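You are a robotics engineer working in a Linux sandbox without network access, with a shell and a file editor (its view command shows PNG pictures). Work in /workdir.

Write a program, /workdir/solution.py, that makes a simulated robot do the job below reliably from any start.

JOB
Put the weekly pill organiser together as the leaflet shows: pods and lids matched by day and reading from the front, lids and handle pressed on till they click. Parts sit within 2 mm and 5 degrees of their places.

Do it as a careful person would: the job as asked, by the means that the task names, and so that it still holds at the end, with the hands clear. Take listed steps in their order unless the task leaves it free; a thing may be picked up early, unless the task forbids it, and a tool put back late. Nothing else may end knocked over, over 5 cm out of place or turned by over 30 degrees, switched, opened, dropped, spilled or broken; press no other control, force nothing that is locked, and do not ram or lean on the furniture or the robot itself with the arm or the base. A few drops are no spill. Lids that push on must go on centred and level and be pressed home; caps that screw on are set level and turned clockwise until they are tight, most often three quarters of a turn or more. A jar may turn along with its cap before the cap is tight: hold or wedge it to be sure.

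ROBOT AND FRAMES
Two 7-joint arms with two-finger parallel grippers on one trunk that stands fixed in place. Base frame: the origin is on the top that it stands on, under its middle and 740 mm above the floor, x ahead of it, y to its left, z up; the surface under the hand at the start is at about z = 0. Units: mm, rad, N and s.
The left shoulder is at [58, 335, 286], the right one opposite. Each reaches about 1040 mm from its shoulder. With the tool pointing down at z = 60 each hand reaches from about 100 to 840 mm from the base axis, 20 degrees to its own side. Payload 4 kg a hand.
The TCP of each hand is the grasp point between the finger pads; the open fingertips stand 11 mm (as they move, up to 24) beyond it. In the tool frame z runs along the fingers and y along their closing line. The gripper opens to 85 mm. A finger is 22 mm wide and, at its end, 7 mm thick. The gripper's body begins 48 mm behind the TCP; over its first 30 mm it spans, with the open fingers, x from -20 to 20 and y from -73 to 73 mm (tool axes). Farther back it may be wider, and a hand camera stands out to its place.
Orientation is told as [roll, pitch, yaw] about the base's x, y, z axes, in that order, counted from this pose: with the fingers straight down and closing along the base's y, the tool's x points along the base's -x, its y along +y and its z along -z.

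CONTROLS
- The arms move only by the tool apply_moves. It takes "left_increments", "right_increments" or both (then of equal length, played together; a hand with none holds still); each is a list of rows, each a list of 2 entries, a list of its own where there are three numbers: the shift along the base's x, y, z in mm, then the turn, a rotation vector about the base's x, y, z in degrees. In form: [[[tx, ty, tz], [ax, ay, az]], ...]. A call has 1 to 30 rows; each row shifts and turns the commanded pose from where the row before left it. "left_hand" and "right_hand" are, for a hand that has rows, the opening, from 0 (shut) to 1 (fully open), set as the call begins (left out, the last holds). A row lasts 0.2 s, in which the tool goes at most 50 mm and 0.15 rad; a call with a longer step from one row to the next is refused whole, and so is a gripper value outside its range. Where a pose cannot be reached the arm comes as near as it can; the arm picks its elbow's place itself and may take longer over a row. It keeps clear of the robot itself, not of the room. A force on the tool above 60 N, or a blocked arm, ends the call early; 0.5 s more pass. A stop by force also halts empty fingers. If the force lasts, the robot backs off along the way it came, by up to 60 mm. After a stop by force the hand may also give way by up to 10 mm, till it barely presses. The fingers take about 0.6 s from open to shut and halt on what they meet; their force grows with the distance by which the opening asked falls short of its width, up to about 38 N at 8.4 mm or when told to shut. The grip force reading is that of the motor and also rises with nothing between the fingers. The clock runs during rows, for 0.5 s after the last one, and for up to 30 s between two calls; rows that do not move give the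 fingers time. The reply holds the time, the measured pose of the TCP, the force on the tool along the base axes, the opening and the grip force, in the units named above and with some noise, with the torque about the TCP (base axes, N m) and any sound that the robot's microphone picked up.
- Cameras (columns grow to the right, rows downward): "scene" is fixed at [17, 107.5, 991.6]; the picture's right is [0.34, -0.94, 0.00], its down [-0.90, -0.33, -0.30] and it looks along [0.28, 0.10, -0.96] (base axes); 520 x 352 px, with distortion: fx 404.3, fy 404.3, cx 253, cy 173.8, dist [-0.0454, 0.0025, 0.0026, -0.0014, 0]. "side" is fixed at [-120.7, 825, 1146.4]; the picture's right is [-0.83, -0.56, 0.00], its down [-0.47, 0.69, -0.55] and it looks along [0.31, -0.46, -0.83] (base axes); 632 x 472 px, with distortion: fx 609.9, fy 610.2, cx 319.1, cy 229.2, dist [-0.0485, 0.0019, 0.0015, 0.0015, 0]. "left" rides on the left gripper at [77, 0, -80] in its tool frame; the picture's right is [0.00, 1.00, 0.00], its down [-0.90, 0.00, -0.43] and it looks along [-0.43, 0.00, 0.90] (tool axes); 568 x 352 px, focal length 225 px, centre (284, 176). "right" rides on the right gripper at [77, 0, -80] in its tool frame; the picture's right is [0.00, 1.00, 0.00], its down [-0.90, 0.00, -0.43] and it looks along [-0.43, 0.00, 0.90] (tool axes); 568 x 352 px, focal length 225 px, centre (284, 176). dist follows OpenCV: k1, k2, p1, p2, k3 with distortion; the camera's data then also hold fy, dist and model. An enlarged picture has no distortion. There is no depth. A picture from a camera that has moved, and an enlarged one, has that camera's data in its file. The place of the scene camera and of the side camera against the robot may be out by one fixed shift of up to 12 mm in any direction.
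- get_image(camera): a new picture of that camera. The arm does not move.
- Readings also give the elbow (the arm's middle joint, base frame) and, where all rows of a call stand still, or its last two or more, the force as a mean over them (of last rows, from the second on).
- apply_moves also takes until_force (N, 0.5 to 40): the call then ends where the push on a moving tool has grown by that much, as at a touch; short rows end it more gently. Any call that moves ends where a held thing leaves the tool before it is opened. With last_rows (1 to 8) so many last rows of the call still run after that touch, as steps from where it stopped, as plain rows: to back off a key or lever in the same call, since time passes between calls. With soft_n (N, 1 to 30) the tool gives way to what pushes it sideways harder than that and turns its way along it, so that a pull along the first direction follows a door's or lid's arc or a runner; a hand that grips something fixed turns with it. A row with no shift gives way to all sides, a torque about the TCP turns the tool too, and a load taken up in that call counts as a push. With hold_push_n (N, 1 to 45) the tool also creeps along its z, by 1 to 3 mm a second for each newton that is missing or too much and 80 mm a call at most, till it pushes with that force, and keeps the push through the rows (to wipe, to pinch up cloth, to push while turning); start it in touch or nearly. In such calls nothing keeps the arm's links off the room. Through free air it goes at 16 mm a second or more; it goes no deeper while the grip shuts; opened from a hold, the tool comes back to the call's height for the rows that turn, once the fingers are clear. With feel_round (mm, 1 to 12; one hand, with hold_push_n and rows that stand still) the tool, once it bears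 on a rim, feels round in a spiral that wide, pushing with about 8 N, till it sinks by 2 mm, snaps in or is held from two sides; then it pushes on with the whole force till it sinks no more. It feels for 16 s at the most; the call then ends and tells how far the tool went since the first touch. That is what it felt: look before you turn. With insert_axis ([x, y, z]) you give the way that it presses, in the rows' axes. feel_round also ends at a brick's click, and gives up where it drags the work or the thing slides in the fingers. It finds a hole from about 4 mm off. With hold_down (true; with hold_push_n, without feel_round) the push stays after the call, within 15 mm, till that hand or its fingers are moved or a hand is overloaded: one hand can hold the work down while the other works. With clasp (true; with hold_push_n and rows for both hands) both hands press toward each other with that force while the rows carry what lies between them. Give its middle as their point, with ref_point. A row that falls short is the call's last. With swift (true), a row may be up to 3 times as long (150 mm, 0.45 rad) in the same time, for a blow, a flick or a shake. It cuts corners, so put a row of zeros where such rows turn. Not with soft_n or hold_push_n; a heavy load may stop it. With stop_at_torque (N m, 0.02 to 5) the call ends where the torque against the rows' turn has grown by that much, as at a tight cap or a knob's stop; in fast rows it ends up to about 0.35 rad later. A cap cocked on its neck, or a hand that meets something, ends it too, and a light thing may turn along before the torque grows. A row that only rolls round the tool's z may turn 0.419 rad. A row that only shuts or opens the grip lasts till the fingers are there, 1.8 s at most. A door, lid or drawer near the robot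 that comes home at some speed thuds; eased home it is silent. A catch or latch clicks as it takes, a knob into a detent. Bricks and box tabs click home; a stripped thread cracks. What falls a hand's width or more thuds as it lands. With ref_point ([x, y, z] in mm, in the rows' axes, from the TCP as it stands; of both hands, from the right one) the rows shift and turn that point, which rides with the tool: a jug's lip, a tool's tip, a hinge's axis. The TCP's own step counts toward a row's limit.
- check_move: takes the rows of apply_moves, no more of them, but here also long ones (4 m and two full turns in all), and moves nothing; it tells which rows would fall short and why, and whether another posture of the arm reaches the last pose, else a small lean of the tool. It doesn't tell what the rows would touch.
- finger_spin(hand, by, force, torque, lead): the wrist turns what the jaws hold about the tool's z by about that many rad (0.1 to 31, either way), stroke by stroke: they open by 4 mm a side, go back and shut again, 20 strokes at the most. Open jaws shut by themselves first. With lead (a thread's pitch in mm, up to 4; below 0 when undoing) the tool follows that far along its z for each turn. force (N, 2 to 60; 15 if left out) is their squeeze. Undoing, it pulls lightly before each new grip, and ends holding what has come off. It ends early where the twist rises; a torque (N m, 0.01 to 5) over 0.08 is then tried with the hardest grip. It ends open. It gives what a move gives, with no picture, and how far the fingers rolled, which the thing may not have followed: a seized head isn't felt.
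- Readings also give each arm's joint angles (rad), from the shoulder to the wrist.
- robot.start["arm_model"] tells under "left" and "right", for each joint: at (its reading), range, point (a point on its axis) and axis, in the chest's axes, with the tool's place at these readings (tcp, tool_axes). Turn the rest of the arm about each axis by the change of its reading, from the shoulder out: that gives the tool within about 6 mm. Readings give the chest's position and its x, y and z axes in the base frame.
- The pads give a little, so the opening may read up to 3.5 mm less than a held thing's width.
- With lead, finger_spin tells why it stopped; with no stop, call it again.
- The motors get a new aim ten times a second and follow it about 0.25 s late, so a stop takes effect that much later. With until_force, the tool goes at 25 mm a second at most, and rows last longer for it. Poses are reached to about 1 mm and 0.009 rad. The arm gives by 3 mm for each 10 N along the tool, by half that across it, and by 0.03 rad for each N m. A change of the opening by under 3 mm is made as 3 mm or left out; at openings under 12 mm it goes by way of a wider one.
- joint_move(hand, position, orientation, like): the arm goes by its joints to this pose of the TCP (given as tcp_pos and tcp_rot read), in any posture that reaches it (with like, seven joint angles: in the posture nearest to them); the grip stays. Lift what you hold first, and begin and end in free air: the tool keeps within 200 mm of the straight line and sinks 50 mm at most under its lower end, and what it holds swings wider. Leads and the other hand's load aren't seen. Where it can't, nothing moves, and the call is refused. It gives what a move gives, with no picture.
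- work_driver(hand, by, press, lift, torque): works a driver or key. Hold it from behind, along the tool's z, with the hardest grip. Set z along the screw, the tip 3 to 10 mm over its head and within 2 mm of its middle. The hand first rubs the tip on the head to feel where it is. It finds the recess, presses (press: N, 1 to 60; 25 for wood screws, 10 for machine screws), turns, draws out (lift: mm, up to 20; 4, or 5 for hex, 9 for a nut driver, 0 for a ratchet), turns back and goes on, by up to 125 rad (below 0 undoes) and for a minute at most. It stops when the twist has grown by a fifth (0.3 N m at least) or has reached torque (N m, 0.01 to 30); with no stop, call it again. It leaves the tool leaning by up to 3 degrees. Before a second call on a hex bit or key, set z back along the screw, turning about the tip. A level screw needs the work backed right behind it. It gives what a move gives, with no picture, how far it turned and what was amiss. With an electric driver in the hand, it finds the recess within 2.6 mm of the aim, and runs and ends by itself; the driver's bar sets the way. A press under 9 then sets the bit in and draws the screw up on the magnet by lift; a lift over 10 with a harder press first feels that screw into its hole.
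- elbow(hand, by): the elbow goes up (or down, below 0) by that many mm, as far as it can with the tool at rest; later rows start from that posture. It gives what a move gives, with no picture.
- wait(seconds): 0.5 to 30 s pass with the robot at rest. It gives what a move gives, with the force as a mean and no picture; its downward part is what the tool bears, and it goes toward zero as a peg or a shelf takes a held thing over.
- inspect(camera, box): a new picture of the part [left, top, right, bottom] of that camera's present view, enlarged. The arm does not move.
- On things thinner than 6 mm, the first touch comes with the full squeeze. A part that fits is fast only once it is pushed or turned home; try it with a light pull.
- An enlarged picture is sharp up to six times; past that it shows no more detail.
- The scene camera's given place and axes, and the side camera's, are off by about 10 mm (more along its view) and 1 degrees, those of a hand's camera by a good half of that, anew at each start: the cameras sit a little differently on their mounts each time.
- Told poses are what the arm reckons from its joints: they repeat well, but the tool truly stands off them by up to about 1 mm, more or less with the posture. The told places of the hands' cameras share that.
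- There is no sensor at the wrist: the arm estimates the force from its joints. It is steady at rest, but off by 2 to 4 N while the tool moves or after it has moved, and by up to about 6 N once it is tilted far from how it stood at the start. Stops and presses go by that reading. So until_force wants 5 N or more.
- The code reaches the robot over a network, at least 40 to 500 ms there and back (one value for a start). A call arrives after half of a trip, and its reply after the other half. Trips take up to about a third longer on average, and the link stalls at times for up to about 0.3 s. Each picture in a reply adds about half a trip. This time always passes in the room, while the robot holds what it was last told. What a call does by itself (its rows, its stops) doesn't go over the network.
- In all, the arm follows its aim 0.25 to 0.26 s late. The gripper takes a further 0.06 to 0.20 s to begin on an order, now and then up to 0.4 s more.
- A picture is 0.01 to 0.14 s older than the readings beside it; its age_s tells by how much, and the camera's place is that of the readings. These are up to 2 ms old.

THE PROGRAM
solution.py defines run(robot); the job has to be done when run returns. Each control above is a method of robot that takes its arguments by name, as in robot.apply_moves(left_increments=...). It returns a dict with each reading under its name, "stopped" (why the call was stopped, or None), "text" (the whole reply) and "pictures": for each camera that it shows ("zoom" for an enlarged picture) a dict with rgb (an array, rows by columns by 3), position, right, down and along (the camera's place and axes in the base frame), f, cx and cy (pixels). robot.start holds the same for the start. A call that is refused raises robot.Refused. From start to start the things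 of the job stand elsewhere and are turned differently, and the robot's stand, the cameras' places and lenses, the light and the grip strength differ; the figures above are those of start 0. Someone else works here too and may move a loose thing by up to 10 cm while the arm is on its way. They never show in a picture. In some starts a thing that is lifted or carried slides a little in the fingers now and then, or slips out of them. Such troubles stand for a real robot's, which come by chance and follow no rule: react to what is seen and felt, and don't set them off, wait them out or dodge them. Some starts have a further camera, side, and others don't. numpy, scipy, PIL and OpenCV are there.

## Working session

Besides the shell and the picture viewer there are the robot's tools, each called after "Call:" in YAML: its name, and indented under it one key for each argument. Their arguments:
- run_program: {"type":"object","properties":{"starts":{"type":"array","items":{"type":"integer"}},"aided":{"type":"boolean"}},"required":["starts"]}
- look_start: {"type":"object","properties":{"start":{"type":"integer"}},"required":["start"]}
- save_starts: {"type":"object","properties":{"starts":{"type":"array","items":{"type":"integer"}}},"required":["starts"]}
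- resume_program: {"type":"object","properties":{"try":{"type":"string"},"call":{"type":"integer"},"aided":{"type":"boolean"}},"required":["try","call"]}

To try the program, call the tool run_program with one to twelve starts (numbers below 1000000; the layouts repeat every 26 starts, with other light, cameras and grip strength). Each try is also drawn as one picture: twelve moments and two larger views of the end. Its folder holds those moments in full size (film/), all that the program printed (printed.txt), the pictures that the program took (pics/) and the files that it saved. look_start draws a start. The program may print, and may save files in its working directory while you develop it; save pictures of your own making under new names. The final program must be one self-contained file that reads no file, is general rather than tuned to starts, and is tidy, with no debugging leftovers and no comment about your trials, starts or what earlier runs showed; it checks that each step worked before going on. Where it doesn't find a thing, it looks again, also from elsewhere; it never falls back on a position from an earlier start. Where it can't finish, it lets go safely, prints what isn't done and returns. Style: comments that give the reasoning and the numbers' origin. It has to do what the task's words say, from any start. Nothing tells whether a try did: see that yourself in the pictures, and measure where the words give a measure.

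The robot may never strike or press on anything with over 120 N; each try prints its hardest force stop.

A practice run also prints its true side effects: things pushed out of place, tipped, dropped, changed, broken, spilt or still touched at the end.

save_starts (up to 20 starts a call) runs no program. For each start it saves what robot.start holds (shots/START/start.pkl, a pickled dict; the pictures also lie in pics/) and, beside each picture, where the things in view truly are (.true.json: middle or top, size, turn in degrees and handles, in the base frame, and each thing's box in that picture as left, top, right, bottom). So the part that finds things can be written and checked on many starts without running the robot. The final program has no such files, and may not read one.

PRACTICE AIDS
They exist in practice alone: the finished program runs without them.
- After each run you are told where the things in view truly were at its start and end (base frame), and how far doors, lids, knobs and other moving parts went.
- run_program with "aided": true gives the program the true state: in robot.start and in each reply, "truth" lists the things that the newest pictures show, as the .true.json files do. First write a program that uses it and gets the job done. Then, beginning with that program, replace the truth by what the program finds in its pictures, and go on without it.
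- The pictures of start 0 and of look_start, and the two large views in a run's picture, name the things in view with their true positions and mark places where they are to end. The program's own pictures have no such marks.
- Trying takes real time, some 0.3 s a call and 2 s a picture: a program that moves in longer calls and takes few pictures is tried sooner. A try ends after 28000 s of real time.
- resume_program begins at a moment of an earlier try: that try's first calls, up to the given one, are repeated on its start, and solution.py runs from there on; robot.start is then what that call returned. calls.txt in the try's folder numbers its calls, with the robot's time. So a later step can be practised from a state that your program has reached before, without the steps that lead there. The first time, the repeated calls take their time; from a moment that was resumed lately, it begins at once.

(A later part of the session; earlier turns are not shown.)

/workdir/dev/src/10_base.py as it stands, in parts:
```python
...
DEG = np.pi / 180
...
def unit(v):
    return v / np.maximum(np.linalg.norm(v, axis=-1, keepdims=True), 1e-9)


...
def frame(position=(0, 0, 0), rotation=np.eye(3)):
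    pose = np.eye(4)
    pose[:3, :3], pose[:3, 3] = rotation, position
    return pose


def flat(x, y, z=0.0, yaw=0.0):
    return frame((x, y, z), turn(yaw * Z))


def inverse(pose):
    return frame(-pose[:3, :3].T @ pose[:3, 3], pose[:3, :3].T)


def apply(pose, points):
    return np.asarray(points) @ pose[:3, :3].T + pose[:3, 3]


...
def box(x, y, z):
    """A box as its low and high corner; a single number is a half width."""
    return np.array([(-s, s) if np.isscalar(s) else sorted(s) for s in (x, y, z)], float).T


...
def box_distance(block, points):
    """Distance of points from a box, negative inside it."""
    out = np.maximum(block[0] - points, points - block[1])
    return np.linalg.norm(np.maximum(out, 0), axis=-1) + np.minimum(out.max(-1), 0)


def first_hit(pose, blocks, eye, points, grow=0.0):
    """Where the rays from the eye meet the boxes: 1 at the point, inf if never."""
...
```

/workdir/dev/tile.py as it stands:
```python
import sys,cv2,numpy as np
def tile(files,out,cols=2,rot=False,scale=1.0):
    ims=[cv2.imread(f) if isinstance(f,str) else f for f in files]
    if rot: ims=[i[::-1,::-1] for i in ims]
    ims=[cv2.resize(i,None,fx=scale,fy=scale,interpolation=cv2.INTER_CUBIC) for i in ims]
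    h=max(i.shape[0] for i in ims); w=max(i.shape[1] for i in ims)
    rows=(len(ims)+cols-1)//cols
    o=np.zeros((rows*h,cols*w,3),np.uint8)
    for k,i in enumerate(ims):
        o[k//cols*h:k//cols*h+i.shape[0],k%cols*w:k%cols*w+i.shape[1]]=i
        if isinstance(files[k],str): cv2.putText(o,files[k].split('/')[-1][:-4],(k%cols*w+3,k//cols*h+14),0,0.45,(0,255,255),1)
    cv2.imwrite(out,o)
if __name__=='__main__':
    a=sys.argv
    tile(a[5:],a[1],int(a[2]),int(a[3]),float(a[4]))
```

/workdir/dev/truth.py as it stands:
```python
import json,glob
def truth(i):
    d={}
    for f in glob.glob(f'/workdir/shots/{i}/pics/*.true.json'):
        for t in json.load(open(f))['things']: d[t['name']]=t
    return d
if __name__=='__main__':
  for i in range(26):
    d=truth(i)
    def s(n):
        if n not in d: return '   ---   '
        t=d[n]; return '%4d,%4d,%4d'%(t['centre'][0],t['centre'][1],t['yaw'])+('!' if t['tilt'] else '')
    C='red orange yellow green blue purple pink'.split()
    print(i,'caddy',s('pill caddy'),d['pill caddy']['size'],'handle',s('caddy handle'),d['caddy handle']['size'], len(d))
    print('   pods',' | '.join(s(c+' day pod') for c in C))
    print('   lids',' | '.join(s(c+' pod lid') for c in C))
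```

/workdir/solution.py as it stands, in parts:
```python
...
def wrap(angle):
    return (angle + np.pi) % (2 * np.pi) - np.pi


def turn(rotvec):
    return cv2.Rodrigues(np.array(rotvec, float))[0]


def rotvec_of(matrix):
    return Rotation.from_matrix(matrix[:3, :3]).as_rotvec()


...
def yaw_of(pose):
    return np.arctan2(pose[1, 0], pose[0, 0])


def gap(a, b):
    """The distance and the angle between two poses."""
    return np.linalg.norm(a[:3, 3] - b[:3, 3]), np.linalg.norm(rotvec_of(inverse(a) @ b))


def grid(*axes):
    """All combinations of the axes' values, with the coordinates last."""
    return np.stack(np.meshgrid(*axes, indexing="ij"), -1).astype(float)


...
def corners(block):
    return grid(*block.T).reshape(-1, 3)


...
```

```bash
cd /workdir; python3 dev/truth.py; python3 dev/tile.py dev/a.png 2 0 1.3 start0/pics/000_scene.png start0/pics/000_right.png shots/14/pics/*scene.png shots/15/pics/*scene.png
```

```text
0 caddy  202, 222, -87 [296.0, 72.0, 17.0] handle  353, 234, 111 [284.0, 20.0, 64.0] 16
   pods  161, 487, -11 |  497, 470, -89 |  232, 412, -87 |  275, 478, -70 |  293, 551, -70 |  340, 407, -90 |  350, 473, -75
   lids  324,-116,-126 |  415,  53,-102 |  168,  -5, -68 |  338,  -8, -58 |  494, -59, -16 |  489,  24, -97 |  251,-102, -97
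1 caddy  215, -55, 170 [296.0, 72.0, 17.0] handle  409,  15, -94 [284.0, 20.0, 64.0] 16
   pods  188, 294,-148 |  480, 233,  37 |  136, 154, -59 |  270, 285, -93 |  363, 338, -66 |  226, 101,-118 |  294, 198, -71
   lids  328,-285,-114 |  425,-171, -72 |  138,-164, -90 |  235,-175, -53 |  518,-236, -71 |  418,-269, -92 |  246,-314,   0
2 caddy  262, 182, -89 [296.0, 72.0, 17.0] handle  398, 235, -61 [284.0, 20.0, 64.0] 16
   pods  139, 472,-124 |  493, 489, -99 |  165, 329,-110 |  234, 488,-107 |  310, 541, -59 |  233, 424,-113 |  415, 453, -83
   lids  320, -73,-102 |  412,  20, -74 |  162,  14, -83 |  340,  -6, -74 |  485,-101, -89 |  310,-137, -97 |  235, -42,-106
3 caddy  173, 118,  -4 [296.0, 72.0, 17.0] handle  411,  77, -93 [284.0, 20.0, 64.0] 16
   pods  177, 358, -79 |  443, 361, -71 |   71, 227, -95 |  274, 402, 146 |  352, 392, -86 |  315, 238, -95 |  311, 293, -82
   lids  289,-213, -85 |  262, -31,-110 |  119, -38,-118 |  345, -48,-119 |  351,-117, -84 |  429,-187,-125 |  140,-210, -57
4 caddy  254,  97,-101 [296.0, 72.0, 17.0] handle  406,  97, -83 [284.0, 20.0, 64.0] 16
   pods  157, 304, -93 |  514, 366, -78 |  244, 346,-134 |  270, 426,  64 |  421, 409, -71 |  315, 339, -94 |  370, 280, -90
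   lids  328,-193, -98 |  477, -12, -83 |  231, -99,-111 |  374,-131, -85 |  533,-149, -81 |  443,-124,  98 |  149,-175,  58
5 caddy  232,   1, -97 [296.0, 72.0, 17.0] handle  406, -29,-103 [284.0, 20.0, 64.0] 16
   pods  122, 214, -51 |  502, 284,  66 |  241, 203, -88 |  296, 310,-132 |  407, 304, -81 |  310, 200,-170 |  413, 220,-113
   lids  320,-264, -99 |  412,-213, -92 |  124,-137,-101 |  247,-196, -96 |  544,-258, -20 |  460,-283,-119 |  201,-314, -73
6 caddy  154, 117,  90 [296.0, 72.0, 17.0] handle  447, 187,-102 [284.0, 20.0, 64.0] 16
   pods  138, 411, -88 |  530, 467, -63 |  255, 370, -77 |  278, 498, -68 |  352, 512, -61 |  307, 278,-120 |  392, 439,   7
   lids  325, -95,  96 |  341, 121, -80 |  357,  49, -79 |  240,   8,-109 |  451, -12, -68 |  472, -83, -59 |  172,-101,-117
7 caddy  265,  19,  49 [296.0, 72.0, 17.0] handle  439, -20, -98 [284.0, 20.0, 64.0] 16
   pods  171, 232, -96 |  488, 269, 150 |  243, 200, -71 |  301, 270,-107 |  323, 340, -88 |  318, 203, -97 |  382, 260,  -5
   lids  315,-305,-127 |  392,-225, -92 |  139,-184,-117 |  302,-169, -32 |  495,-270, -66 |  414,-280, -72 |  146,-250, -74
8 caddy  224,  12, -49 [296.0, 72.0, 17.0] handle  433,  30, -84 [284.0, 20.0, 64.0] 16
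   pods  188, 286, -66 |  489, 300, -88 |  209, 218,-108 |  281, 285,-131 |  374, 283,-110 |  328, 205, -84 |  444, 212,-107
   lids  312,-293,-101 |  472,-181,-103 |  119,-172, -91 |  249,-191,-124 |  487,-267, -67 |  369,-204,-107 |  220,-276, -48
9 caddy  206,  10, 137 [296.0, 72.0, 17.0] handle  416,  26, -85 [284.0, 20.0, 64.0] 16
   pods  251, 304, -66 |  370, 331,-105 |  198, 224,  46 |  328, 274, -99 |  513, 248, -79 |  293, 216, -96 |  416, 247, -98
   lids  319,-286,-129 |  399,-194, -91 |  200,-222, -90 |  296,-183, -78 |  479,-283, -97 |  487,-204,-168 |  198,-311, -86
10 caddy  214,  58,  33 [296.0, 72.0, 17.0] handle  463, -10,-106 [284.0, 20.0, 64.0] 16
   pods  258, 290, 166 |  542, 253,-101 |  170, 211,  61 |  321, 291, -90 |  404, 267, -53 |  305, 220, -91 |  407, 165, -82
   lids  334,-263,-110 |  406,-208, -86 |  230,-133, -62 |  338,-170, -97 |  509,-285,-105 |  407,-308,-102 |  181,-234, -98
11 caddy  236,  46, 158 [296.0, 72.0, 17.0] handle  458,  77, -79 [284.0, 20.0, 64.0] 16
   pods  175, 358, -99 |  483, 368,-100 |  172, 295, -70 |  312, 418, -69 |  413, 370, -98 |  292, 229,-100 |  300, 296,-101
   lids  323,-225, -92 |  411,-107, -84 |  224, -96, 180 |  330,-136,-107 |  427,-237,-104 |  433,-175, -99 |  126, -97, -98
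12 caddy  193,  97,   1 [296.0, 72.0, 17.0] handle  412,  71, -85 [284.0, 20.0, 64.0] 16
   pods  229, 321, -92 |  484, 234, -80 |  257, 232, -96 |  333, 338, -88 |  417, 367, -72 |  344, 190, -40 |  408, 292,-178
   lids  353,-214, 177 |  330, -96, -69 |  235,-178,-111 |  319,-154, -92 |  471,-141,-105 |  333,-307, 105 |  166,-275, 102
13 caddy  191, -24,  60 [296.0, 72.0, 17.0] handle  443,  31, -70 [284.0, 20.0, 64.0] 16
   pods  235, 290,-105 |  368, 350,-122 |  171, 159, -92 |  249, 169, -83 |  490, 275, -76 |  325, 201, -86 |  380, 251, -89
   lids  326,-266, -98 |  405,-199, -86 |  203,-212,-101 |  342,-135, -84 |  488,-263,  39 |  333,-329, -88 |  148,-291, -58
14 caddy  226, 283,-119 [296.0, 72.0, 17.0] handle  396, 120,-149 [284.0, 20.0, 64.0] 16
   pods  372, 527,  59 |  623, 299,-119 |  383, 250,-145 |  404, 437, -51 |  505, 388,-114 |  427, 355,-123 |  512, 262,-146
   lids   97,  19,-117 |  265, -17, 145 |   83, 126,-122 |  202,  29,-111 |  227,-118,-106 |  147, -58,-112 |    7, 154,  68
15 caddy  175,-300,  83 [296.0, 72.0, 17.0] handle  343,-323, -88 [284.0, 20.0, 64.0] 16
   pods  212, -31, -55 |  537, -40,-111 |  221, -93, -92 |  331, -24, -66 |  454,  -7,-100 |  396,-207,   0 |  353,-124, -70
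   lids  322,-624,-129 |  432,-423, -64 |  168,-500,-115 |  286,-444, -83 |  400,-510, -51 |  494,-578, -88 |  234,-603, -85
16 caddy  250,  24, -90 [296.0, 72.0, 17.0] handle  399, -34,-127 [284.0, 20.0, 64.0] 16
   pods  200, 292, 146 |  405, 340, -64 |  140, 104, -94 |  308, 300,-121 |  483, 263,-115 |  389, 129,-124 |  392, 262, -85
   lids  331,-281, -98 |  420,-187, -91 |  187,-173, -89 |  303,-198,-104 |  514,-273,  76 |  430,-290, -82 |  127,-222, -92
17 caddy  329, -17, -88 [296.0, 72.0, 17.0] handle  440, -27, -83 [284.0, 20.0, 64.0] 16
   pods  136, 270,-105 |  489, 275, -68 |  125, 137, -86 |  239, 206, -94 |  298, 316,-105 |  333, 211, -75 |  457, 190, -88
   lids  329,-266,-109 |  404,-220, -82 |  243,-182,-100 |  316,-201, -85 |  501,-250, -72 |  409,-317,-103 |  135,-274, -81
18 caddy  233, -31,  -7 [296.0, 72.0, 17.0] handle  440,  73, -85 [284.0, 20.0, 64.0] 16
   pods  152, 310,-109 |  484, 314,  65 |  167, 116, -84 |  254, 330, -68 |  363, 357, -89 |  276, 230, -15 |  376, 238, -92
   lids  325,-211, -85 |  403,-155,-105 |  196,-132,-111 |  323,-124, -74 |  518,-217, 138 |  381,-279,-101 |  260,-272, -66
19 caddy  323, -54, -99 [296.0, 72.0, 17.0] handle  424, -70, -93 [284.0, 20.0, 64.0] 16
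   pods  138, 245, 158 |  497, 203,-121 |  223, 141, -60 |  260, 236, -77 |  349, 255, -96 |  325, 180, -96 |  400, 136, -79
   lids  273,-376, -91 |  481,-186, -21 |  163,-271,-102 |  202,-172, -70 |  483,-272,  76 |  344,-266, -64 |  169,-335, -94
20 caddy  171, 159, 175 [296.0, 72.0, 17.0] handle  418,  72, -87 [284.0, 20.0, 64.0] 16
   pods  166, 314, -96 |  505, 391,-131 |  143, 254,-116 |  267, 409,-115 |  352, 372,-100 |  281, 304,-109 |  460, 262,-121
   lids  333,-200,-120 |  478,   6,-104 |  119,  -6, -76 |  206,  13, -76 |  490,-163, -69 |  302, -39,-101 |  144,-163, -75
21 caddy  305, 111,  79 [296.0, 72.0, 17.0] handle  460,  98, -98 [284.0, 20.0, 64.0] 16
   pods  168, 322, -98 |  483, 381,  93 |  193, 255, -72 |  337, 398,-106 |  486, 287,  -3 |  316, 316, -68 |  425, 296, -97
   lids  323,-212,-161 |  423,-103, -18 |  193, -40,-125 |  315,-106,-105 |  429,-229, -94 |  400,-166, -90 |  169,-155,-119
22 caddy  257,  26,-134 [296.0, 72.0, 17.0] handle  446,   4,-100 [284.0, 20.0, 64.0] 16
   pods  178, 289, -94 |  389, 345, -78 |  152, 222, -74 |  289, 330,  86 |  389, 269, -95 |  296, 207,-108 |  455, 199, -96
   lids  309,-341, -91 |  326,-263, -99 |  236,-187, -73 |  359,-154, -55 |  502,-256, -50 |  402,-250, -94 |  218,-303,-114
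23 caddy  217,  54, 126 [296.0, 72.0, 17.0] handle  413,  55, -98 [284.0, 20.0, 64.0] 16
   pods  149, 255,-110 |  477, 348, -97 |  222, 263, -85 |  265, 373, -65 |  351, 321, -76 |  328, 229, -98 |  408, 261, -94
   lids  336,-236, -81 |  394,-154, 148 |  177,-154,-106 |  299,-130, -75 |  532,-198,-108 |  406,-259, -87 |  186,-232,  28
24 caddy  196, 120, -69 [296.0, 72.0, 17.0] handle  426, 109, -64 [284.0, 20.0, 64.0] 16
   pods  251, 382,-149 |  527, 370, -97 |  224, 315, -82 |  333, 393,-106 |  440, 381, -77 |  360, 310, -73 |  441, 312,-164
   lids  332,-210, -78 |  404, -75, -74 |  208, -85,-109 |  318, -89, -92 |  545,-146, -86 |  437,-150, -82 |  197,-160, 168
25 caddy  198, 152,-169 [296.0, 72.0, 17.0] handle  419, 224, -95 [284.0, 20.0, 64.0] 16
   pods    ---    |  385, 543, -68 |  318, 306, -83 |  238, 400, -76 |  375, 462, -87 |  319, 408, -96 |  445, 416,-105
   lids  315, -60, -85 |  414,  37, -57 |  185,  36, -43 |  334,  31, -77 |  494,  48,-171 |  426, -47, -53 |  231,-124, -20
```

View /workdir/dev/a.png

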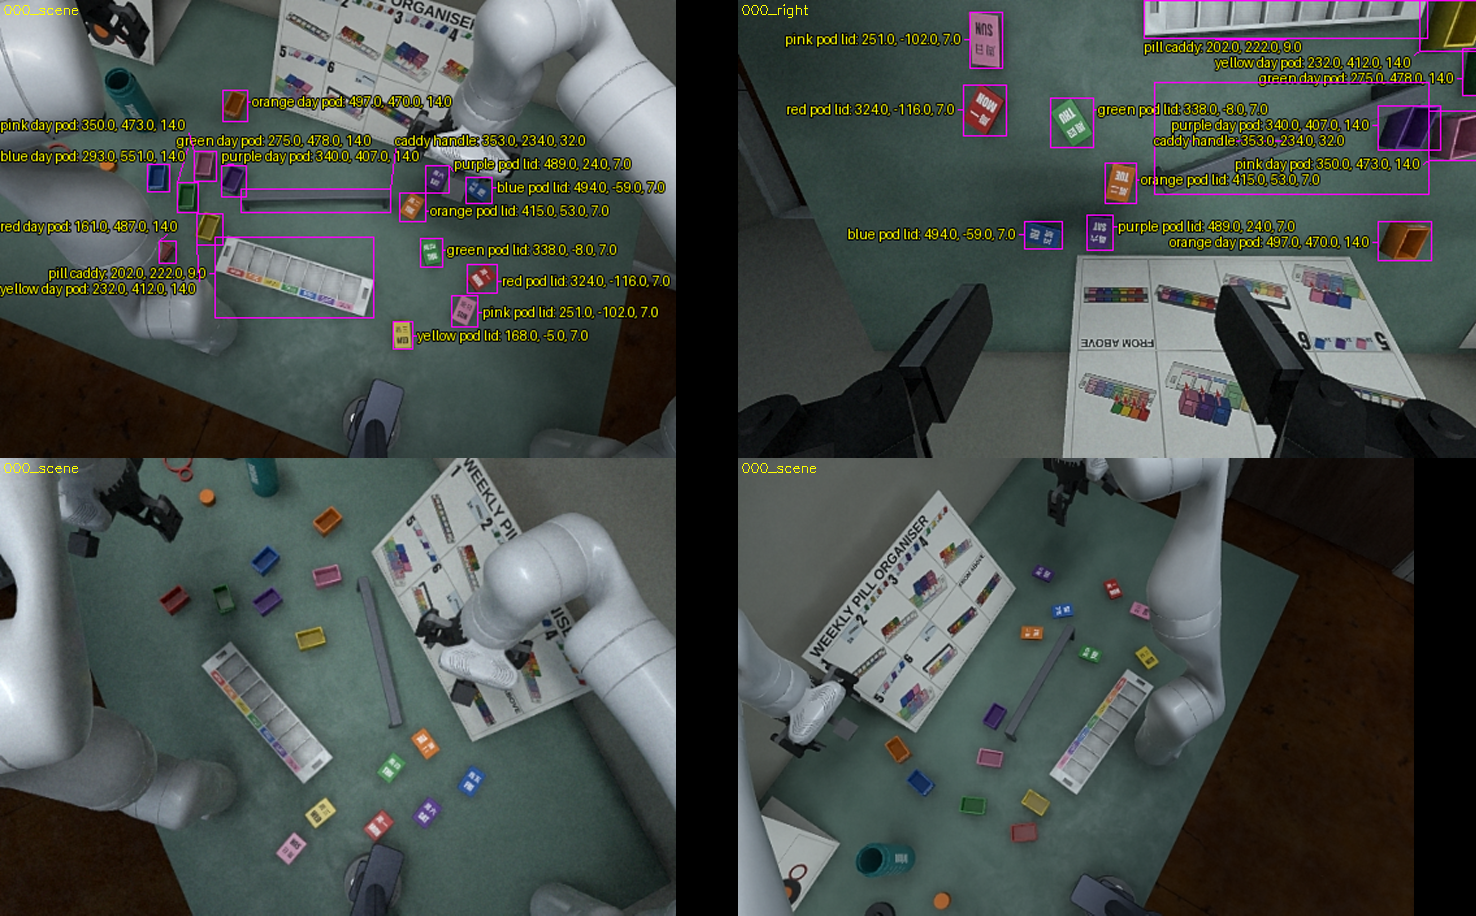

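```bash
cd /workdir; cat > dev/src/20_parts.py <<'EOF'
# -------------------------------------------------------------------- shapes

DAYS = ("MON", "TUE", "WED", "THU", "FRI", "SAT", "SUN")
# The leaflet's day colours, red to pink: hue, and the least saturation left under glare.
HUES = np.array([0, 25, 53, 125, 215, 264, 339]) * DEG
HUE_SPREAD = np.array([11, 13, 15, 22, 20, 24, 11]) * DEG
PALEST = np.array([0.14, 0.18, 0.13, 0.12, 0.12, 0.08, 0.055])

# The parts as boxes, from the middle of the underside. Their front faces -y.
SHAPES = {
    "caddy": [box(148, 36, (0, 17))],
    "pod": [box(16, 25, (0, 28))],
    "lid": [box(16, 25, (5, 13)), box(13, 22, (0, 5))],
    "handle": [box(142, 10, (56, 64)), box((134, 142), 10, (0, 56)),
               box((-142, -134), 10, (0, 56))],
}
EDGE_RADIUS = 1.0
BAY_PITCH, BAY_Y = 36, 6
SEAT_HEIGHT = {"pod": 5, "lid": 28, "handle": 5}  # of the underside, in the caddy
LABELS = [box(15.9, (-33.2, -21.55), (17, 17)) + X * BAY_PITCH * (day - 3) for day in range(7)]

# The robot's own fixed parts: the arms' columns; the camera stand's foot, plate and pole.
TRUNK = [box((14, 106), (284, 376), (0, 340)), box((14, 106), (-376, -284), (0, 340)),
         box(47, 47, (0, 35)), box(80, 25, (35, 115)), box((-110, 20), 25, (115, 400))]


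def tip_reach(opening):
    """How far the fingertips stand beyond the TCP: they swing forward as they shut."""
    return np.interp(opening, [20, 50, 62, 85], [24, 21, 19, 13.5])


def finger_boxes(opening):
    """Each finger's pad, pad holder and link, in the tool's frame."""
    half, tip = opening / 2, tip_reach(opening)
    return [box(width, (side * half, side * (half + thick)), (tip - back, tip - front))
            for side in (1, -1)
            for width, thick, back, front in ((11, 7.5, 7, 0), (11, 14, 36, 7), (18, 27, 62, 36))]


# Behind the fingers: the linkage, the gripper's body with the wrist, and the camera.
HAND = [box(20, 73, (-100, -42)), box(44, 46, (-300, -72)), box((55, 102), 24, (-120, -72))]


@lru_cache
def edges_of(kind):
    """Points along a shape's edges, each with the normals of the two faces that meet there."""
    rows = []
    for block in SHAPES[kind]:
        middle, half = block.mean(0), np.ptp(block, axis=0) / 2
        for along, a, b in ((X, Y, Z), (Y, X, Z), (Z, X, Y)):
            reach = half @ along - 2.5
            steps = np.linspace(-reach, reach, min(int(reach / 1.3), 48))
            for first, second in itertools.product((a, -a), (b, -b)):
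                # White walls fade into their own shadow, so only the caddy's top is sharp.
                if kind != "caddy" or second[2] > 0:
                    rows += [(middle + half * (first + second) + s * along, first, second)
                             for s in steps]
    return np.array(rows).transpose(1, 0, 2)


@lru_cache
def label_edges():
    """Points round the day labels, with the direction from the white into the colour."""
    rows = []
    for label in LABELS:
        middle, half = label.mean(0), np.ptp(label, axis=0) / 2
        for along, out, count in ((X, Y, 8), (X, -Y, 8), (Y, X, 5), (Y, -X, 5)):
            rows += [(middle + half * (out + s * along), -out)
                     for s in np.linspace(-0.7, 0.7, count)]
    return np.array(rows).transpose(1, 0, 2)


class Part:
    """A part of the organiser. Its pose rides with its carrier: a hand, the caddy or none."""

    def __init__(self, kind, day=None):
        self.kind, self.day = kind, day
        self.name = kind if day is None else f"{DAYS[day]} {kind}"
        self.boxes = SHAPES[kind]
        self.middle = Z * self.boxes[0][1, 2] / 2
        self.seat = flat(0 if day is None else BAY_PITCH * (day - 3), BAY_Y,
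                         SEAT_HEIGHT.get(kind, 0))
        self.carrier = None
        self.local = None

    @property
    def pose(self):
        return self.carrier.pose @ self.local if self.carrier else self.local

    @pose.setter
    def pose(self, pose):
        self.local = inverse(self.carrier.pose) @ pose if self.carrier else pose

    @property
    def centre(self):
        return apply(self.pose, self.middle)

    def hand_to(self, carrier):
        pose = self.pose
        self.carrier = carrier
        self.pose = pose

    def distance(self, points):
        local = apply(inverse(self.pose), points)
        return np.min([box_distance(block, local) for block in self.boxes], 0)

    def outline(self, eye):
        """The outline seen from the eye, in the part's frame: points, tangents, outward normals."""
        points, first, second = edges_of(self.kind)
        rays = eye - points
        shown = (rays * first).sum(1) * (rays * second).sum(1) < 0
        tangents, corner = np.cross(first, second)[shown], (first + second)[shown]
        outward = unit(np.cross(tangents, rays[shown]))
        outward *= np.sign((outward * corner).sum(1))[:, None]
        points = points[shown] + EDGE_RADIUS * (outward - corner)
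        bare = np.isinf(first_hit(np.eye(4), self.boxes, eye, points + outward))
        rows = [points[bare], tangents[bare], outward[bare]]
        if self.kind == "caddy":
            points, outward = label_edges()
            rows = [np.r_[a, b] for a, b in zip(rows, (points, np.cross(outward, Z), outward))]
        return rows


EOF
python3 - <<'EOF'
import pickle,sys,cv2,numpy as np
sys.path.insert(0,'dev')
from tile import tile
ims=[]
for s in (1,2,10,14,15,21):
    log,tr=pickle.load(open(f'runs/007_start{s}/survey.pkl','rb'))
    print(s,[(p['cam'][0],p['tag'][:6]) for p in log if p['tag'] in('survey','calib')])
    ims.append([p for p in log if p['tag']=='survey'][1]['rgb'][:,:,::-1])
tile(ims,'dev/a.png',2,scale=1.3)
st=pickle.load(open('shots/1/start.pkl','rb'))
print({k:(v if k!='rgb' else v.shape) for k,v in st['pictures']['scene'].items()})
EOF
```

```text
1 [('l', 'survey'), ('l', 'survey'), ('l', 'survey'), ('l', 'survey'), ('l', 'survey'), ('l', 'survey'), ('l', 'calib'), ('l', 'calib'), ('l', 'calib'), ('l', 'calib'), ('r', 'survey'), ('r', 'survey'), ('r', 'survey'), ('r', 'survey'), ('r', 'survey'), ('r', 'survey'), ('r', 'calib'), ('r', 'calib'), ('r', 'calib')]
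2 [('l', 'survey'), ('l', 'survey'), ('l', 'survey'), ('l', 'survey'), ('l', 'survey'), ('l', 'survey'), ('l', 'calib'), ('l', 'calib'), ('l', 'calib'), ('l', 'calib'), ('r', 'survey'), ('r', 'survey'), ('r', 'survey'), ('r', 'survey'), ('r', 'survey'), ('r', 'survey'), ('r', 'calib'), ('r', 'calib'), ('r', 'calib'), ('r', 'calib')]
10 [('l', 'survey'), ('l', 'survey'), ('l', 'survey'), ('l', 'survey'), ('l', 'survey'), ('l', 'survey'), ('l', 'calib'), ('l', 'calib'), ('l', 'calib'), ('r', 'survey'), ('r', 'survey'), ('r', 'survey'), ('r', 'survey'), ('r', 'survey'), ('r', 'survey'), ('r', 'calib'), ('r', 'calib'), ('r', 'calib'), ('r', 'calib')]
14 [('l', 'survey'), ('l', 'survey'), ('l', 'survey'), ('l', 'survey'), ('l', 'survey'), ('l', 'survey'), ('l', 'calib'), ('l', 'calib'), ('l', 'calib'), ('r', 'survey'), ('r', 'survey'), ('r', 'survey'), ('r', 'survey'), ('r', 'survey'), ('r', 'survey'), ('r', 'calib'), ('r', 'calib'), ('r', 'calib')]
15 [('l', 'survey'), ('l', 'survey'), ('l', 'survey'), ('l', 'survey'), ('l', 'survey'), ('l', 'survey'), ('r', 'survey'), ('r', 'survey'), ('r', 'survey'), ('r', 'survey'), ('r', 'survey'), ('r', 'survey'), ('r', 'calib')]
21 [('l', 'survey'), ('l', 'survey'), ('l', 'survey'), ('l', 'survey'), ('l', 'survey'), ('l', 'survey'), ('l', 'calib'), ('l', 'calib'), ('l', 'calib'), ('l', 'calib'), ('r', 'survey'), ('r', 'survey'), ('r', 'survey'), ('r', 'survey'), ('r', 'survey'), ('r', 'survey'), ('r', 'calib'), ('r', 'calib'), ('r', 'calib')]
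{'position': array([-61.8,  51.9, 991.6]), 'right': array([-0.1101, -0.9939,  0.    ]), 'down': array([-0.9522,  0.1055, -0.2865]), 'along': array([ 0.2848, -0.0316, -0.9581]), 'f': 360.7, 'cx': 253.0, 'cy': 173.8, 'fy': 360.7, 'dist': array([-0.0454,  0.0025,  0.0026, -0.0014,  0.    ]), 'model': 'radial', 'age_s': 0.038, 'rgb': (352, 520, 3)}
```

View /workdir/dev/a.png

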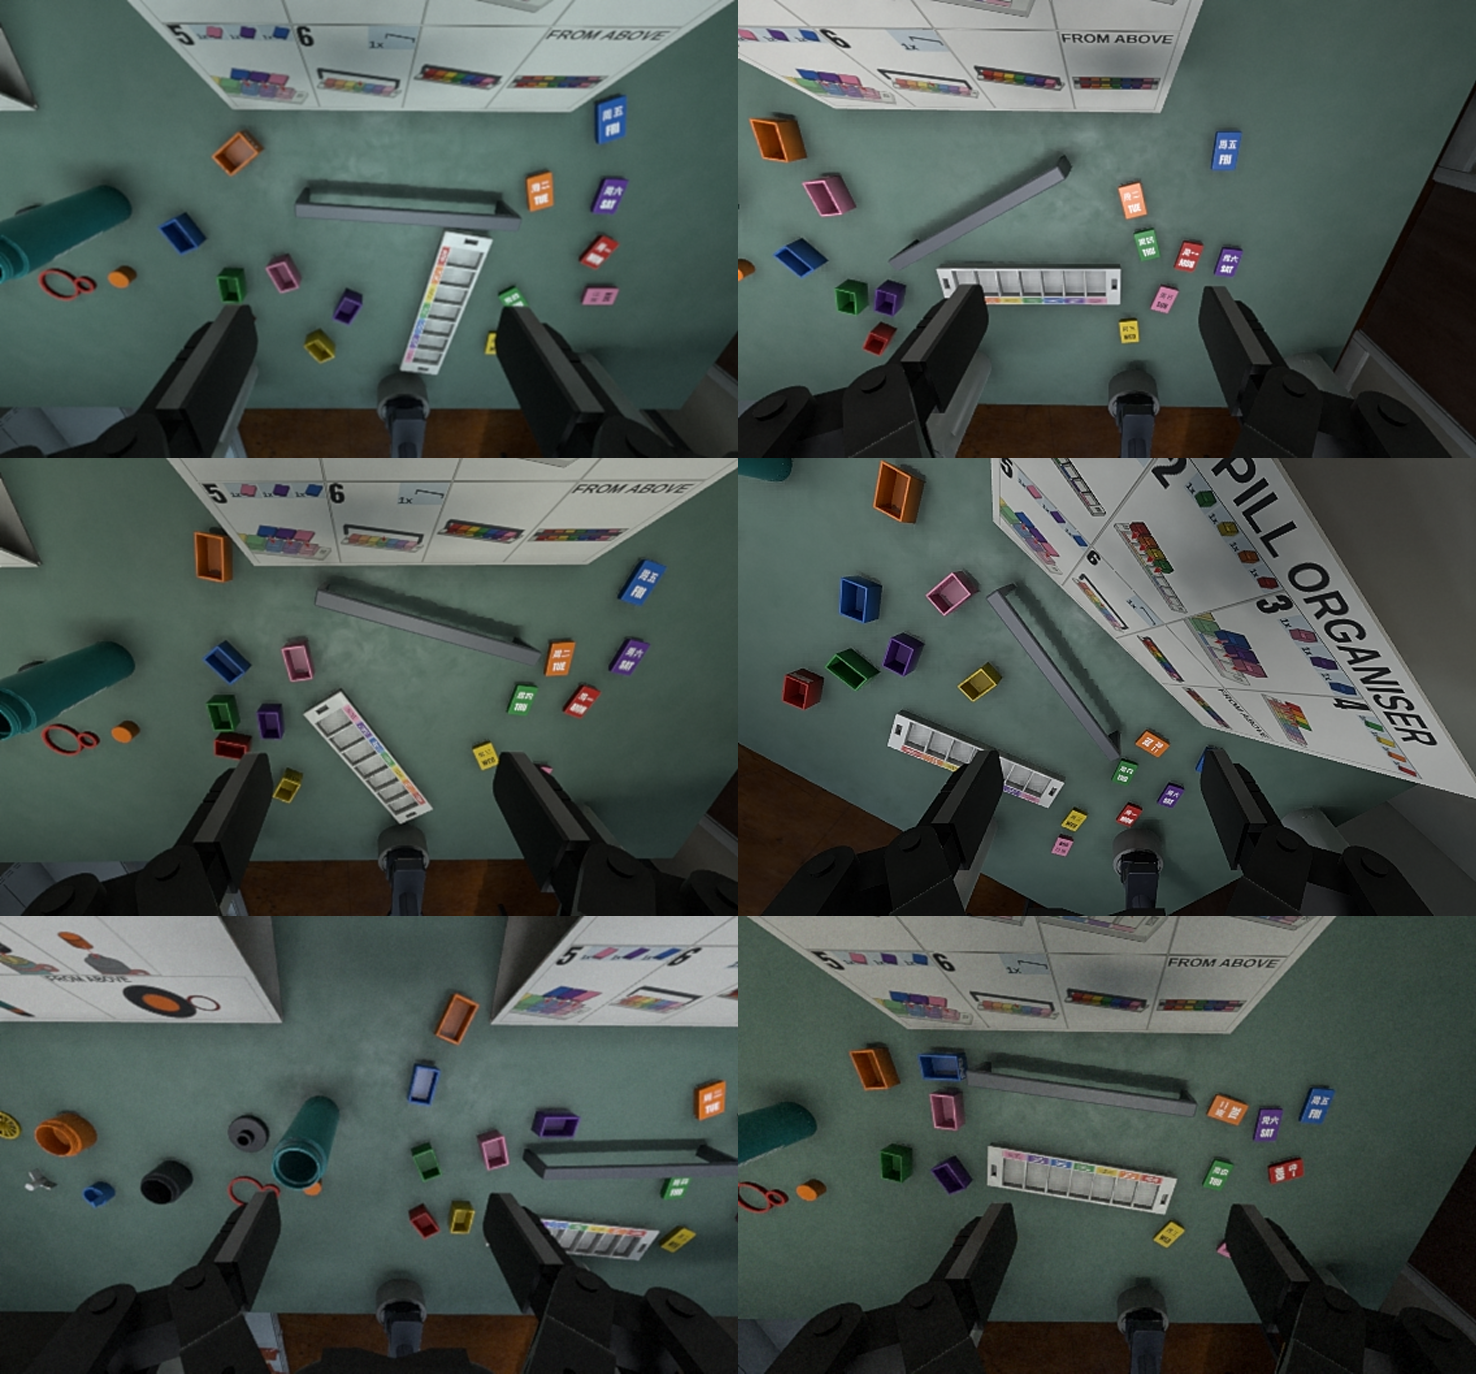

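```bash
cd /workdir; cat > dev/src/30_vision.py <<'EOF'
# ------------------------------------------------------------------ pictures

def chroma_of(rgb):
    """Colour without brightness, as a complex number: angle is hue, size is saturation."""
    r, g, b = np.moveaxis(rgb, -1, 0)
    return (r - (g + b) / 2 + 0.866j * (g - b)) / (r + g + b + 12)  # 12 quiets the dark's grain


def dayness(chroma, day):
    """How clearly a colour is the day's: above 1 it is, below 0 its hue is another."""
    turned = chroma * np.exp(-1j * HUES[day])
    return np.minimum(turned.real / PALEST[day],
                      2 - np.abs(np.angle(turned)) / HUE_SPREAD[day])


def sample(image, pixels, smooth=True):
    """The image's values at (column, row) positions."""
    rows, columns = pixels[..., 1], pixels[..., 0]
    if image.ndim == 3:
        return np.stack([sample(image[..., c], pixels) for c in range(3)], -1)
    if smooth:
        return ndimage.map_coordinates(image, [rows, columns], order=1, mode="nearest")
    return image[np.clip(rows + 0.5, 0, image.shape[0] - 1).astype(int),
                 np.clip(columns + 0.5, 0, image.shape[1] - 1).astype(int)]


class View:
    """A picture with its camera. A hand's pictures share that camera's mounting error."""

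    def __init__(self, picture, arm=None):
        self.picture, self.arm = picture, arm
        axes = np.c_[picture["right"], picture["down"], picture["along"]]
        self.told = frame(picture["position"], Rotation.from_matrix(axes).as_matrix())
        self.focal = picture["f"]
        self.centre = np.array([picture["cx"], picture["cy"]]) - 0.5  # as a pixel's index
        self.size = np.array(picture["rgb"].shape[1::-1])
        self.fingers = (arm.pose, finger_boxes(arm.opening) + HAND[:1]) if arm else None

    @property
    def pose(self):
        return self.told @ self.arm.camera_error if self.arm else self.told

    @property
    def eye(self):
        return self.pose[:3, 3]

    @cached_property
    def rgb(self):
        return np.asarray(self.picture["rgb"], np.float32)

    @cached_property
    def chroma(self):
        return chroma_of(cv2.GaussianBlur(self.rgb, (0, 0), 0.7)).astype(np.complex64)

    def project(self, points):
        local = apply(inverse(self.pose), points)
        return self.centre + self.focal * local[..., :2] / np.maximum(local[..., 2:], 1e-3)

    def on_plane(self, pixels, height):
        """Where the pixels' rays meet a level plane."""
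        slopes = (np.asarray(pixels) - self.centre) / self.focal
        rays = slopes @ self.pose[:3, :2].T + self.pose[:3, 2]
        return self.eye + rays * (height - self.eye[2]) / np.minimum(rays[..., 2:], -1e-3)

    def frames(self, pixels, border=3):
        return ((pixels >= border) & (pixels <= self.size - 1 - border)).all(-1)

    def sees(self, points, things=()):
        """Which points are in the picture and not behind the robot or the things."""
        seen = self.frames(self.project(points))
        blinds = [(np.eye(4), TRUNK)] + [(t.pose, t.boxes) for t in things]
        for pose, blocks in blinds + ([self.fingers] if self.fingers else []):
            seen &= first_hit(pose, blocks, self.eye, points, 1.0) > 1
        return seen

    def blobs(self, day):
        """The pixels of each patch of a day's colour."""
        mask = (dayness(self.chroma, day) > 1).astype(np.uint8)
        count, labels, stats, _ = cv2.connectedComponentsWithStats(mask)
        return [np.argwhere(labels[y:y + h, x:x + w] == i)[:, ::-1] + (x, y)
                for i, (x, y, w, h, area) in enumerate(stats) if i and area >= 12]


# ------------------------------------------------------------- fitting edges

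class Edges:
    """Where a picture shows a part's outline, searched within `reach` mm of the model's."""

    def __init__(self, part, view, things, reach):
        self.part, self.view = part, view
        pose = part.pose
        points, tangents, outward = part.outline(apply(inverse(pose), view.eye))
        others = [t for t in things if t is not part]
        seen = view.sees(apply(pose, points), others)
        for twin in others:  # no edge shows against the same colour
            if part.day is not None and twin.day == part.day:
                seen &= np.isinf(first_hit(twin.pose, twin.boxes, view.eye,
                                           apply(pose, points + 1.5 * outward)))
        self.points = points[seen]
        pixels, ahead, beyond = (view.project(apply(pose, (points + step)[seen]))
                                 for step in (0, tangents, outward))
        along = unit(ahead - pixels)
        across = along[:, ::-1] * (1, -1)
        scale = ((beyond - pixels) * across).sum(1)
        self.normals, self.scale = across * np.sign(scale)[:, None], np.abs(scale)
        # An enlarged picture keeps some of the lens's blur, so its profiles are spread wider.
        step = 0.5 * max(1.0, view.focal / 450) ** 0.5
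        limit = np.maximum(reach * self.scale, 2.0)
        count = int(limit.max(initial=0) / step) + 6
        offsets = np.arange(-count, count + 1) * step
        lines = pixels[:, None] + offsets[:, None] * self.normals[:, None]
        spread = (along * np.clip(0.7 * self.scale, 1, 4)[:, None])[:, None]
        rgb = np.mean([sample(view.rgb, lines + k * spread) for k in (-1, 0, 1)], 0)
        strength = self.strength(rgb)
        best = np.where(np.abs(offsets) <= limit[:, None], strength, 0).argmax(1)
        before, peak, after = (strength[np.arange(len(best)), best + k] for k in (-1, 0, 1))
        self.found = (peak > 1) & (peak >= np.maximum(before, after))
        between = 0.5 * (after - before) / np.maximum(2 * peak - before - after, 1e-6)
        self.pixels = pixels + (offsets[best] + step * between * self.found)[:, None] * self.normals

    def strength(self, rgb):
        """How much each place on the profiles looks like the part's end; above 1 counts."""
        def fall(values):
            return -ndimage.gaussian_filter1d(values, 1.2, axis=1, order=1, mode="nearest")

        if self.part.kind == "caddy":  # white is the only colour with no weak channel
            white = rgb.min(-1)
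            return fall(white) / (0.02 * white.max(1, keepdims=True, initial=1) + 0.5)
        chroma = chroma_of(ndimage.gaussian_filter1d(rgb, 1.2, axis=1))
        if self.part.kind == "handle":
            own = np.clip(1.25 - np.abs(chroma - self.part.colour) / 0.04, 0, 1)
        else:
            own = np.clip(dayness(chroma, self.part.day) - 0.2, 0, 1)
        # Colour tells which edge it is; the sharper step in brightness tells where.
        leaving = -ndimage.gaussian_filter1d(own, 3, axis=1, order=1, mode="nearest")
        return np.linalg.norm(fall(rgb), axis=-1) * np.clip(leaving * 12 - 0.4, 0, 1) * 1.5

    def misses(self):
        """How far the model lies from each found edge, in units of the expected scatter."""
        off = ((self.view.project(apply(self.part.pose, self.points)) - self.pixels)
               * self.normals).sum(1)
        return (off / np.hypot(0.5, 0.25 * self.scale))[self.found]


def solve(edges, unknowns, slack=1.0):
    """Robust Gauss-Newton. An unknown is (setter, expected size of its six corrections)."""
    sizes = np.concatenate([size for _, size in unknowns]).astype(float)
    free = np.flatnonzero(sizes)
    # Neighbouring points share their errors: a picture counts as about 30 measurements.
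    worth = np.concatenate([np.full(e.found.sum(), min(1, 30 / (e.found.sum() + 1)))
                            for e in edges])

    def misses(values):
        full = np.zeros(len(sizes))
        full[free] = values * sizes[free]
        for (setter, _), step in zip(unknowns, full.reshape(-1, 6)):
            setter(frame(step[:3], turn(step[3:])))
        return np.concatenate([e.misses() for e in edges])

    values, basis = np.zeros(len(free)), np.eye(len(free))
    now = np.concatenate([e.misses() for e in edges])
    for _ in range(2):
        start = misses(values)
        slopes = np.array([misses(values + 1e-3 * b) - start for b in basis]).T / 1e-3
        for _ in range(5):
            weighted = slopes.T * worth / (1 + (now / slack) ** 2)
            step = -np.linalg.solve(weighted @ slopes + basis, weighted @ start + values)
            now = start + slopes @ step
        values = values + step
    misses(values)


LYING = (10, 10, 0, 0, 0, 0.2)  # how a part on the table may differ from its guess


def movable(part, sizes=LYING):
    """The part's pose as an unknown: corrections about its centre, in level axes."""
    pivot = flat(*part.centre, yaw_of(part.pose))
    rest = inverse(pivot) @ part.pose
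    return lambda change: setattr(part, "pose", pivot @ change @ rest), sizes


def agreement(edges):
    """The share of the visible outline that lies on an edge; 0 if too little shows."""
    total = sum(len(e.points) for e in edges)
    return sum((np.abs(e.misses()) < 2.5).sum() for e in edges) / total if total >= 14 else 0.0


def fit(part, views, things, sizes=LYING, reaches=(4, 2, 1)):
    """Fits the part's pose to its edges, coarse to fine, and returns their agreement."""
    unknown = movable(part, sizes)
    for reach in reaches:
        edges = [Edges(part, view, things, reach) for view in views]
        solve(edges, [unknown], max(1.0, reach))
    return agreement(edges)


# ------------------------------------------------------------------- finding

def find_caddy(view):
    """The caddy's likeliest pose by its row of coloured labels, or None."""
    spots = []
    for day in range(7):
        for blob in view.blobs(day):
            patch = view.on_plane(blob, 17)
            if 14 < np.linalg.norm(np.ptp(patch, axis=0)) < 52:  # a label is 32 x 12
                spots.append((day, (patch.min(0) + patch.max(0)) / 2))
    labels = np.array([label.mean(0) + grid([-12, 0, 12], [-2, 2], [0]).reshape(-1, 3)
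                       for label in LABELS])
    along = np.linspace(-140, 140, 15)
    body, around = (grid(along, ys, [17]).reshape(-1, 3) for ys in ([-8, 20, 33], [-52, 52]))
    best, best_score = None, 3.5
    for (i, a), (j, b) in itertools.combinations(spots, 2):
        if j - i < 2 or abs(np.linalg.norm(b - a) / (BAY_PITCH * (j - i)) - 1) > 0.1:
            continue
        pose = flat(*(a + b)[:2] / 2, 17, np.arctan2(*(b - a)[1::-1]))
        pose = pose @ frame(-(LABELS[i] + LABELS[j]).mean(0) / 2)
        colours = sample(view.chroma, view.project(apply(pose, labels)), False)
        score = sum(np.mean(dayness(colours[day], day) > 0.6) for day in range(7))
        inside, outside = (np.median(sample(view.rgb, view.project(apply(pose, p))).min(-1))
                           for p in (body, around))
        if score > best_score and inside > 1.3 * outside:  # unlike its likeness on the leaflet
            best, best_score = pose, score
    return best


def calibrate(arm, views, caddy):
    """Finds the camera's mounting error with which all views agree on the caddy's pose."""
    usable, edges = [], []
    for view in views:
        guess = find_caddy(view)
        if guess is not None:
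            caddy.pose = guess
            if fit(caddy, [view], [], (10, 10, 8, 0.02, 0.02, 0.1)) > 0.7:
                usable.append(view)
                edges.append(Edges(caddy, view, [], 1))
                level = guess
    if not usable:
        return []
    caddy.pose, arm.camera_error = level, np.eye(4)
    mount = (lambda error: setattr(arm, "camera_error", error)), (6, 6, 8, 0.01, 0.01, 0.01)
    unknowns = [mount, movable(caddy, (50, 50, 0, 0, 0, 0.5))]
    solve(edges, unknowns, 20)
    solve([Edges(caddy, view, [], 1.5) for view in usable], unknowns)
    return usable


def guesses_from(blob, view, part, rests=(np.eye(4),)):
    """Poses in which the part's outline is that of a patch of colour, with their misfit in mm."""
    angles = np.arange(24) * 15 * DEG
    ways = np.array([np.cos(angles), np.sin(angles)])
    extent = (blob @ ways).max(0) + 0.3
    points = np.concatenate([corners(block) for block in part.boxes])
    guesses = []
    for rest in rests:
        spot = view.on_plane(ways @ extent / 12, apply(rest, part.middle)[2])
        scale = view.focal / apply(inverse(view.pose), spot)[2]
        poses = [flat(*spot[:2], 0, yaw) @ rest for yaw in np.arange(36) * 10 * DEG]
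        off = (view.project([apply(pose, points) for pose in poses]) @ ways).max(1) - extent
        misfit = np.abs(off).mean(1) / scale
        guesses.append((misfit.min(), poses[misfit.argmin()]))
    return guesses


def find_coloured(part, views, things):
    """Places where a pod or lid of this colour may lie, as (agreement, pose), best first."""
    guesses = [(misfit, pose, view) for view in views for blob in view.blobs(part.day)
               if len(blob) >= 60 for misfit, pose in guesses_from(blob, view, part)
               if misfit < 4.5]
    probe, found = Part(part.kind, part.day), []
    for _, pose, view in sorted(guesses, key=lambda guess: guess[0]):
        near = [score for score, other in found if gap(pose, other)[0] < 15]
        if len(near) < 2 and max(near, default=0) < 0.7:
            probe.pose = pose
            if fit(probe, [view], things, reaches=(5, 2)) > 0.5:
                showing = [v for v in views if v is view or v.sees(probe.centre[None])[0]]
                found.append((fit(probe, showing, things, reaches=(3, 1.5)), probe.pose))
            else:
                found.append((0.0, pose))
    return sorted(found, key=lambda place: -place[0])


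EOF
cat > dev/build.sh <<'EOF'
#!/bin/bash
cd /workdir; cat dev/src/*.py > dev/lib.py; [ "$1" = lib ] || cp dev/lib.py solution.py
EOF
chmod +x dev/build.sh; dev/build.sh lib
cat > dev/vis.py <<'EOF'
import pickle,sys,time
sys.path.insert(0,'/workdir/dev')
from lib import *
from tile import tile
np.set_printoptions(precision=2,suppress=True,linewidth=170)
C='red orange yellow green blue purple pink'.split()
class FakeArm:
    def __init__(s,n): s.name=n; s.camera_error=np.eye(4)
def load(s):
    log,tr=pickle.load(open(f'/workdir/runs/007_start{s}/survey.pkl','rb'))
    arms={n:FakeArm(n) for n in('left','right')}; V=[]
    for p in log:
        a=arms[p['cam']]; a.pose=p['tool']; a.opening=p['opening']; v=View(p,a); v.tag=p['tag']; V.append(v)
    return arms,V,tr
def tname(p): return {'caddy':'pill caddy','handle':'caddy handle'}.get(p.kind) or C[p.day]+(' day pod' if p.kind=='pod' else ' pod lid')
def tpose(tr,p): t=tr[tname(p)]; return flat(*t['centre'][:2],0,t['yaw']*DEG)
def err(tr,p,pose=None):
    pose=p.pose if pose is None else pose; T=tpose(tr,p)
    return np.r_[(pose-T)[:2,3],wrap(2*(yaw_of(pose)-yaw_of(T)))/2/DEG]
def draw(v,parts,k=2,reach=1):
    im=cv2.resize(v.picture['rgb'][:,:,::-1],None,fx=k,fy=k,interpolation=cv2.INTER_CUBIC)
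    for p in parts:
        e=Edges(p,v,parts,reach)
        for u,w,f in zip(v.project(apply(p.pose,e.points)),e.pixels,e.found):
            cv2.circle(im,tuple(np.round((u+.5)*k-.5).astype(int).tolist()),1,(255,255,0) if f else (0,0,255),-1)
            if f: im[int(round((w[1]+.5)*k-.5))%im.shape[0],int(round((w[0]+.5)*k-.5))%im.shape[1]]=(255,0,255)
    return im
EOF
cat > dev/t1.py <<'EOF'
from vis import *
cal={}
for s in (1,2,10,14,15,21):
    arms,V,tr=load(s); caddy=Part('caddy')
    for a in arms.values():
        vs=[v for v in V if v.arm is a and v.tag in('survey','calib')]; t=time.time()
        u=calibrate(a,vs,caddy); cal[s,a.name]=a.camera_error
        print(s,a.name,''.join('x' if v in u else '.' if find_caddy(v) is None else 'o' for v in vs),a.camera_error[:3,3],rotvec_of(a.camera_error)/DEG,err(tr,caddy),np.array([agreement([Edges(caddy,v,[],1)]) for v in u]),round(time.time()-t,1))
pickle.dump(cal,open('/workdir/dev/cal.pkl','wb'))
EOF
python3 dev/t1.py
```

```text
1 left ......xxxx [-1.91 -2.99 12.37] [-0.24 -0.34 -0.12] [-0.69  0.85 -0.58] [0.99 0.98 1.   0.98] 1.0
1 right ..x...xxx [-0.96 -5.36  8.17] [-0.47  0.19 -0.27] [ 0.7  -1.42 -0.6 ] [0.95 0.99 0.98 1.  ] 0.8
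2 left xxx..xxxxx [ 5.55  1.08 -1.08] [-0.01 -0.1  -0.44] [-1.15 -0.4  -0.3 ] [0.99 0.9  0.98 0.96 0.99 0.98 0.99 0.97] 0.7
2 right x.x...xxxx [  5.78  -1.67 -15.5 ] [-0.12  0.19  0.09] [ 0.07 -0.95 -0.2 ] [0.95 0.92 0.98 0.98 0.96 0.98] 0.9
10 left xxx..xxxx [-5.94 -2.69  4.78] [-0.74  0.29  0.12] [ 0.31 -0.81  0.04] [0.98 0.92 0.97 0.69 0.98 0.98 1.  ] 0.6
10 right xxx...xxxx [ 2.57 -4.62  1.06] [ 0.    0.08 -0.7 ] [-1.08  0.24  0.06] [0.99 0.89 0.95 0.97 0.98 0.99 0.99] 0.7
14 left xxxxxxxxx [ 2.41 -2.89 -9.41] [ 0.15 -0.13 -0.01] [-1.04  1.65  0.06] [1.   0.89 0.97 1.   0.94 0.94 0.98 0.97 0.99] 0.7
14 right ......xxx [-0.52 -1.12 -3.8 ] [ 0.2  -0.25 -0.24] [-1.68  1.05 -0.53] [0.98 0.99 0.99] 0.5
15 left ..x... [-0.11  1.14 -4.46] [-0.14  0.1   0.05] [ 2.26 -4.31 -0.06] [0.89] 0.3
15 right x.xxo.x [ 3.14 -0.68 -0.59] [-0.66  0.59 -0.43] [ 0.3  -1.19  0.35] [0.96 0.96 0.99 0.99] 0.4
21 left xxx..xxxxx [-5.23  0.57 -2.93] [ 0.3  -0.31 -0.19] [ 0.34 -0.32 -0.13] [1.   0.94 0.99 0.85 0.99 0.97 0.98 0.98] 0.7
21 right xxx.o.xxx [ 1.41 -0.8  -5.32] [ 0.28 -0.15  0.5 ] [-1.49  0.03 -0.25] [0.96 0.89 0.95 0.98 0.96 0.98] 0.6
```

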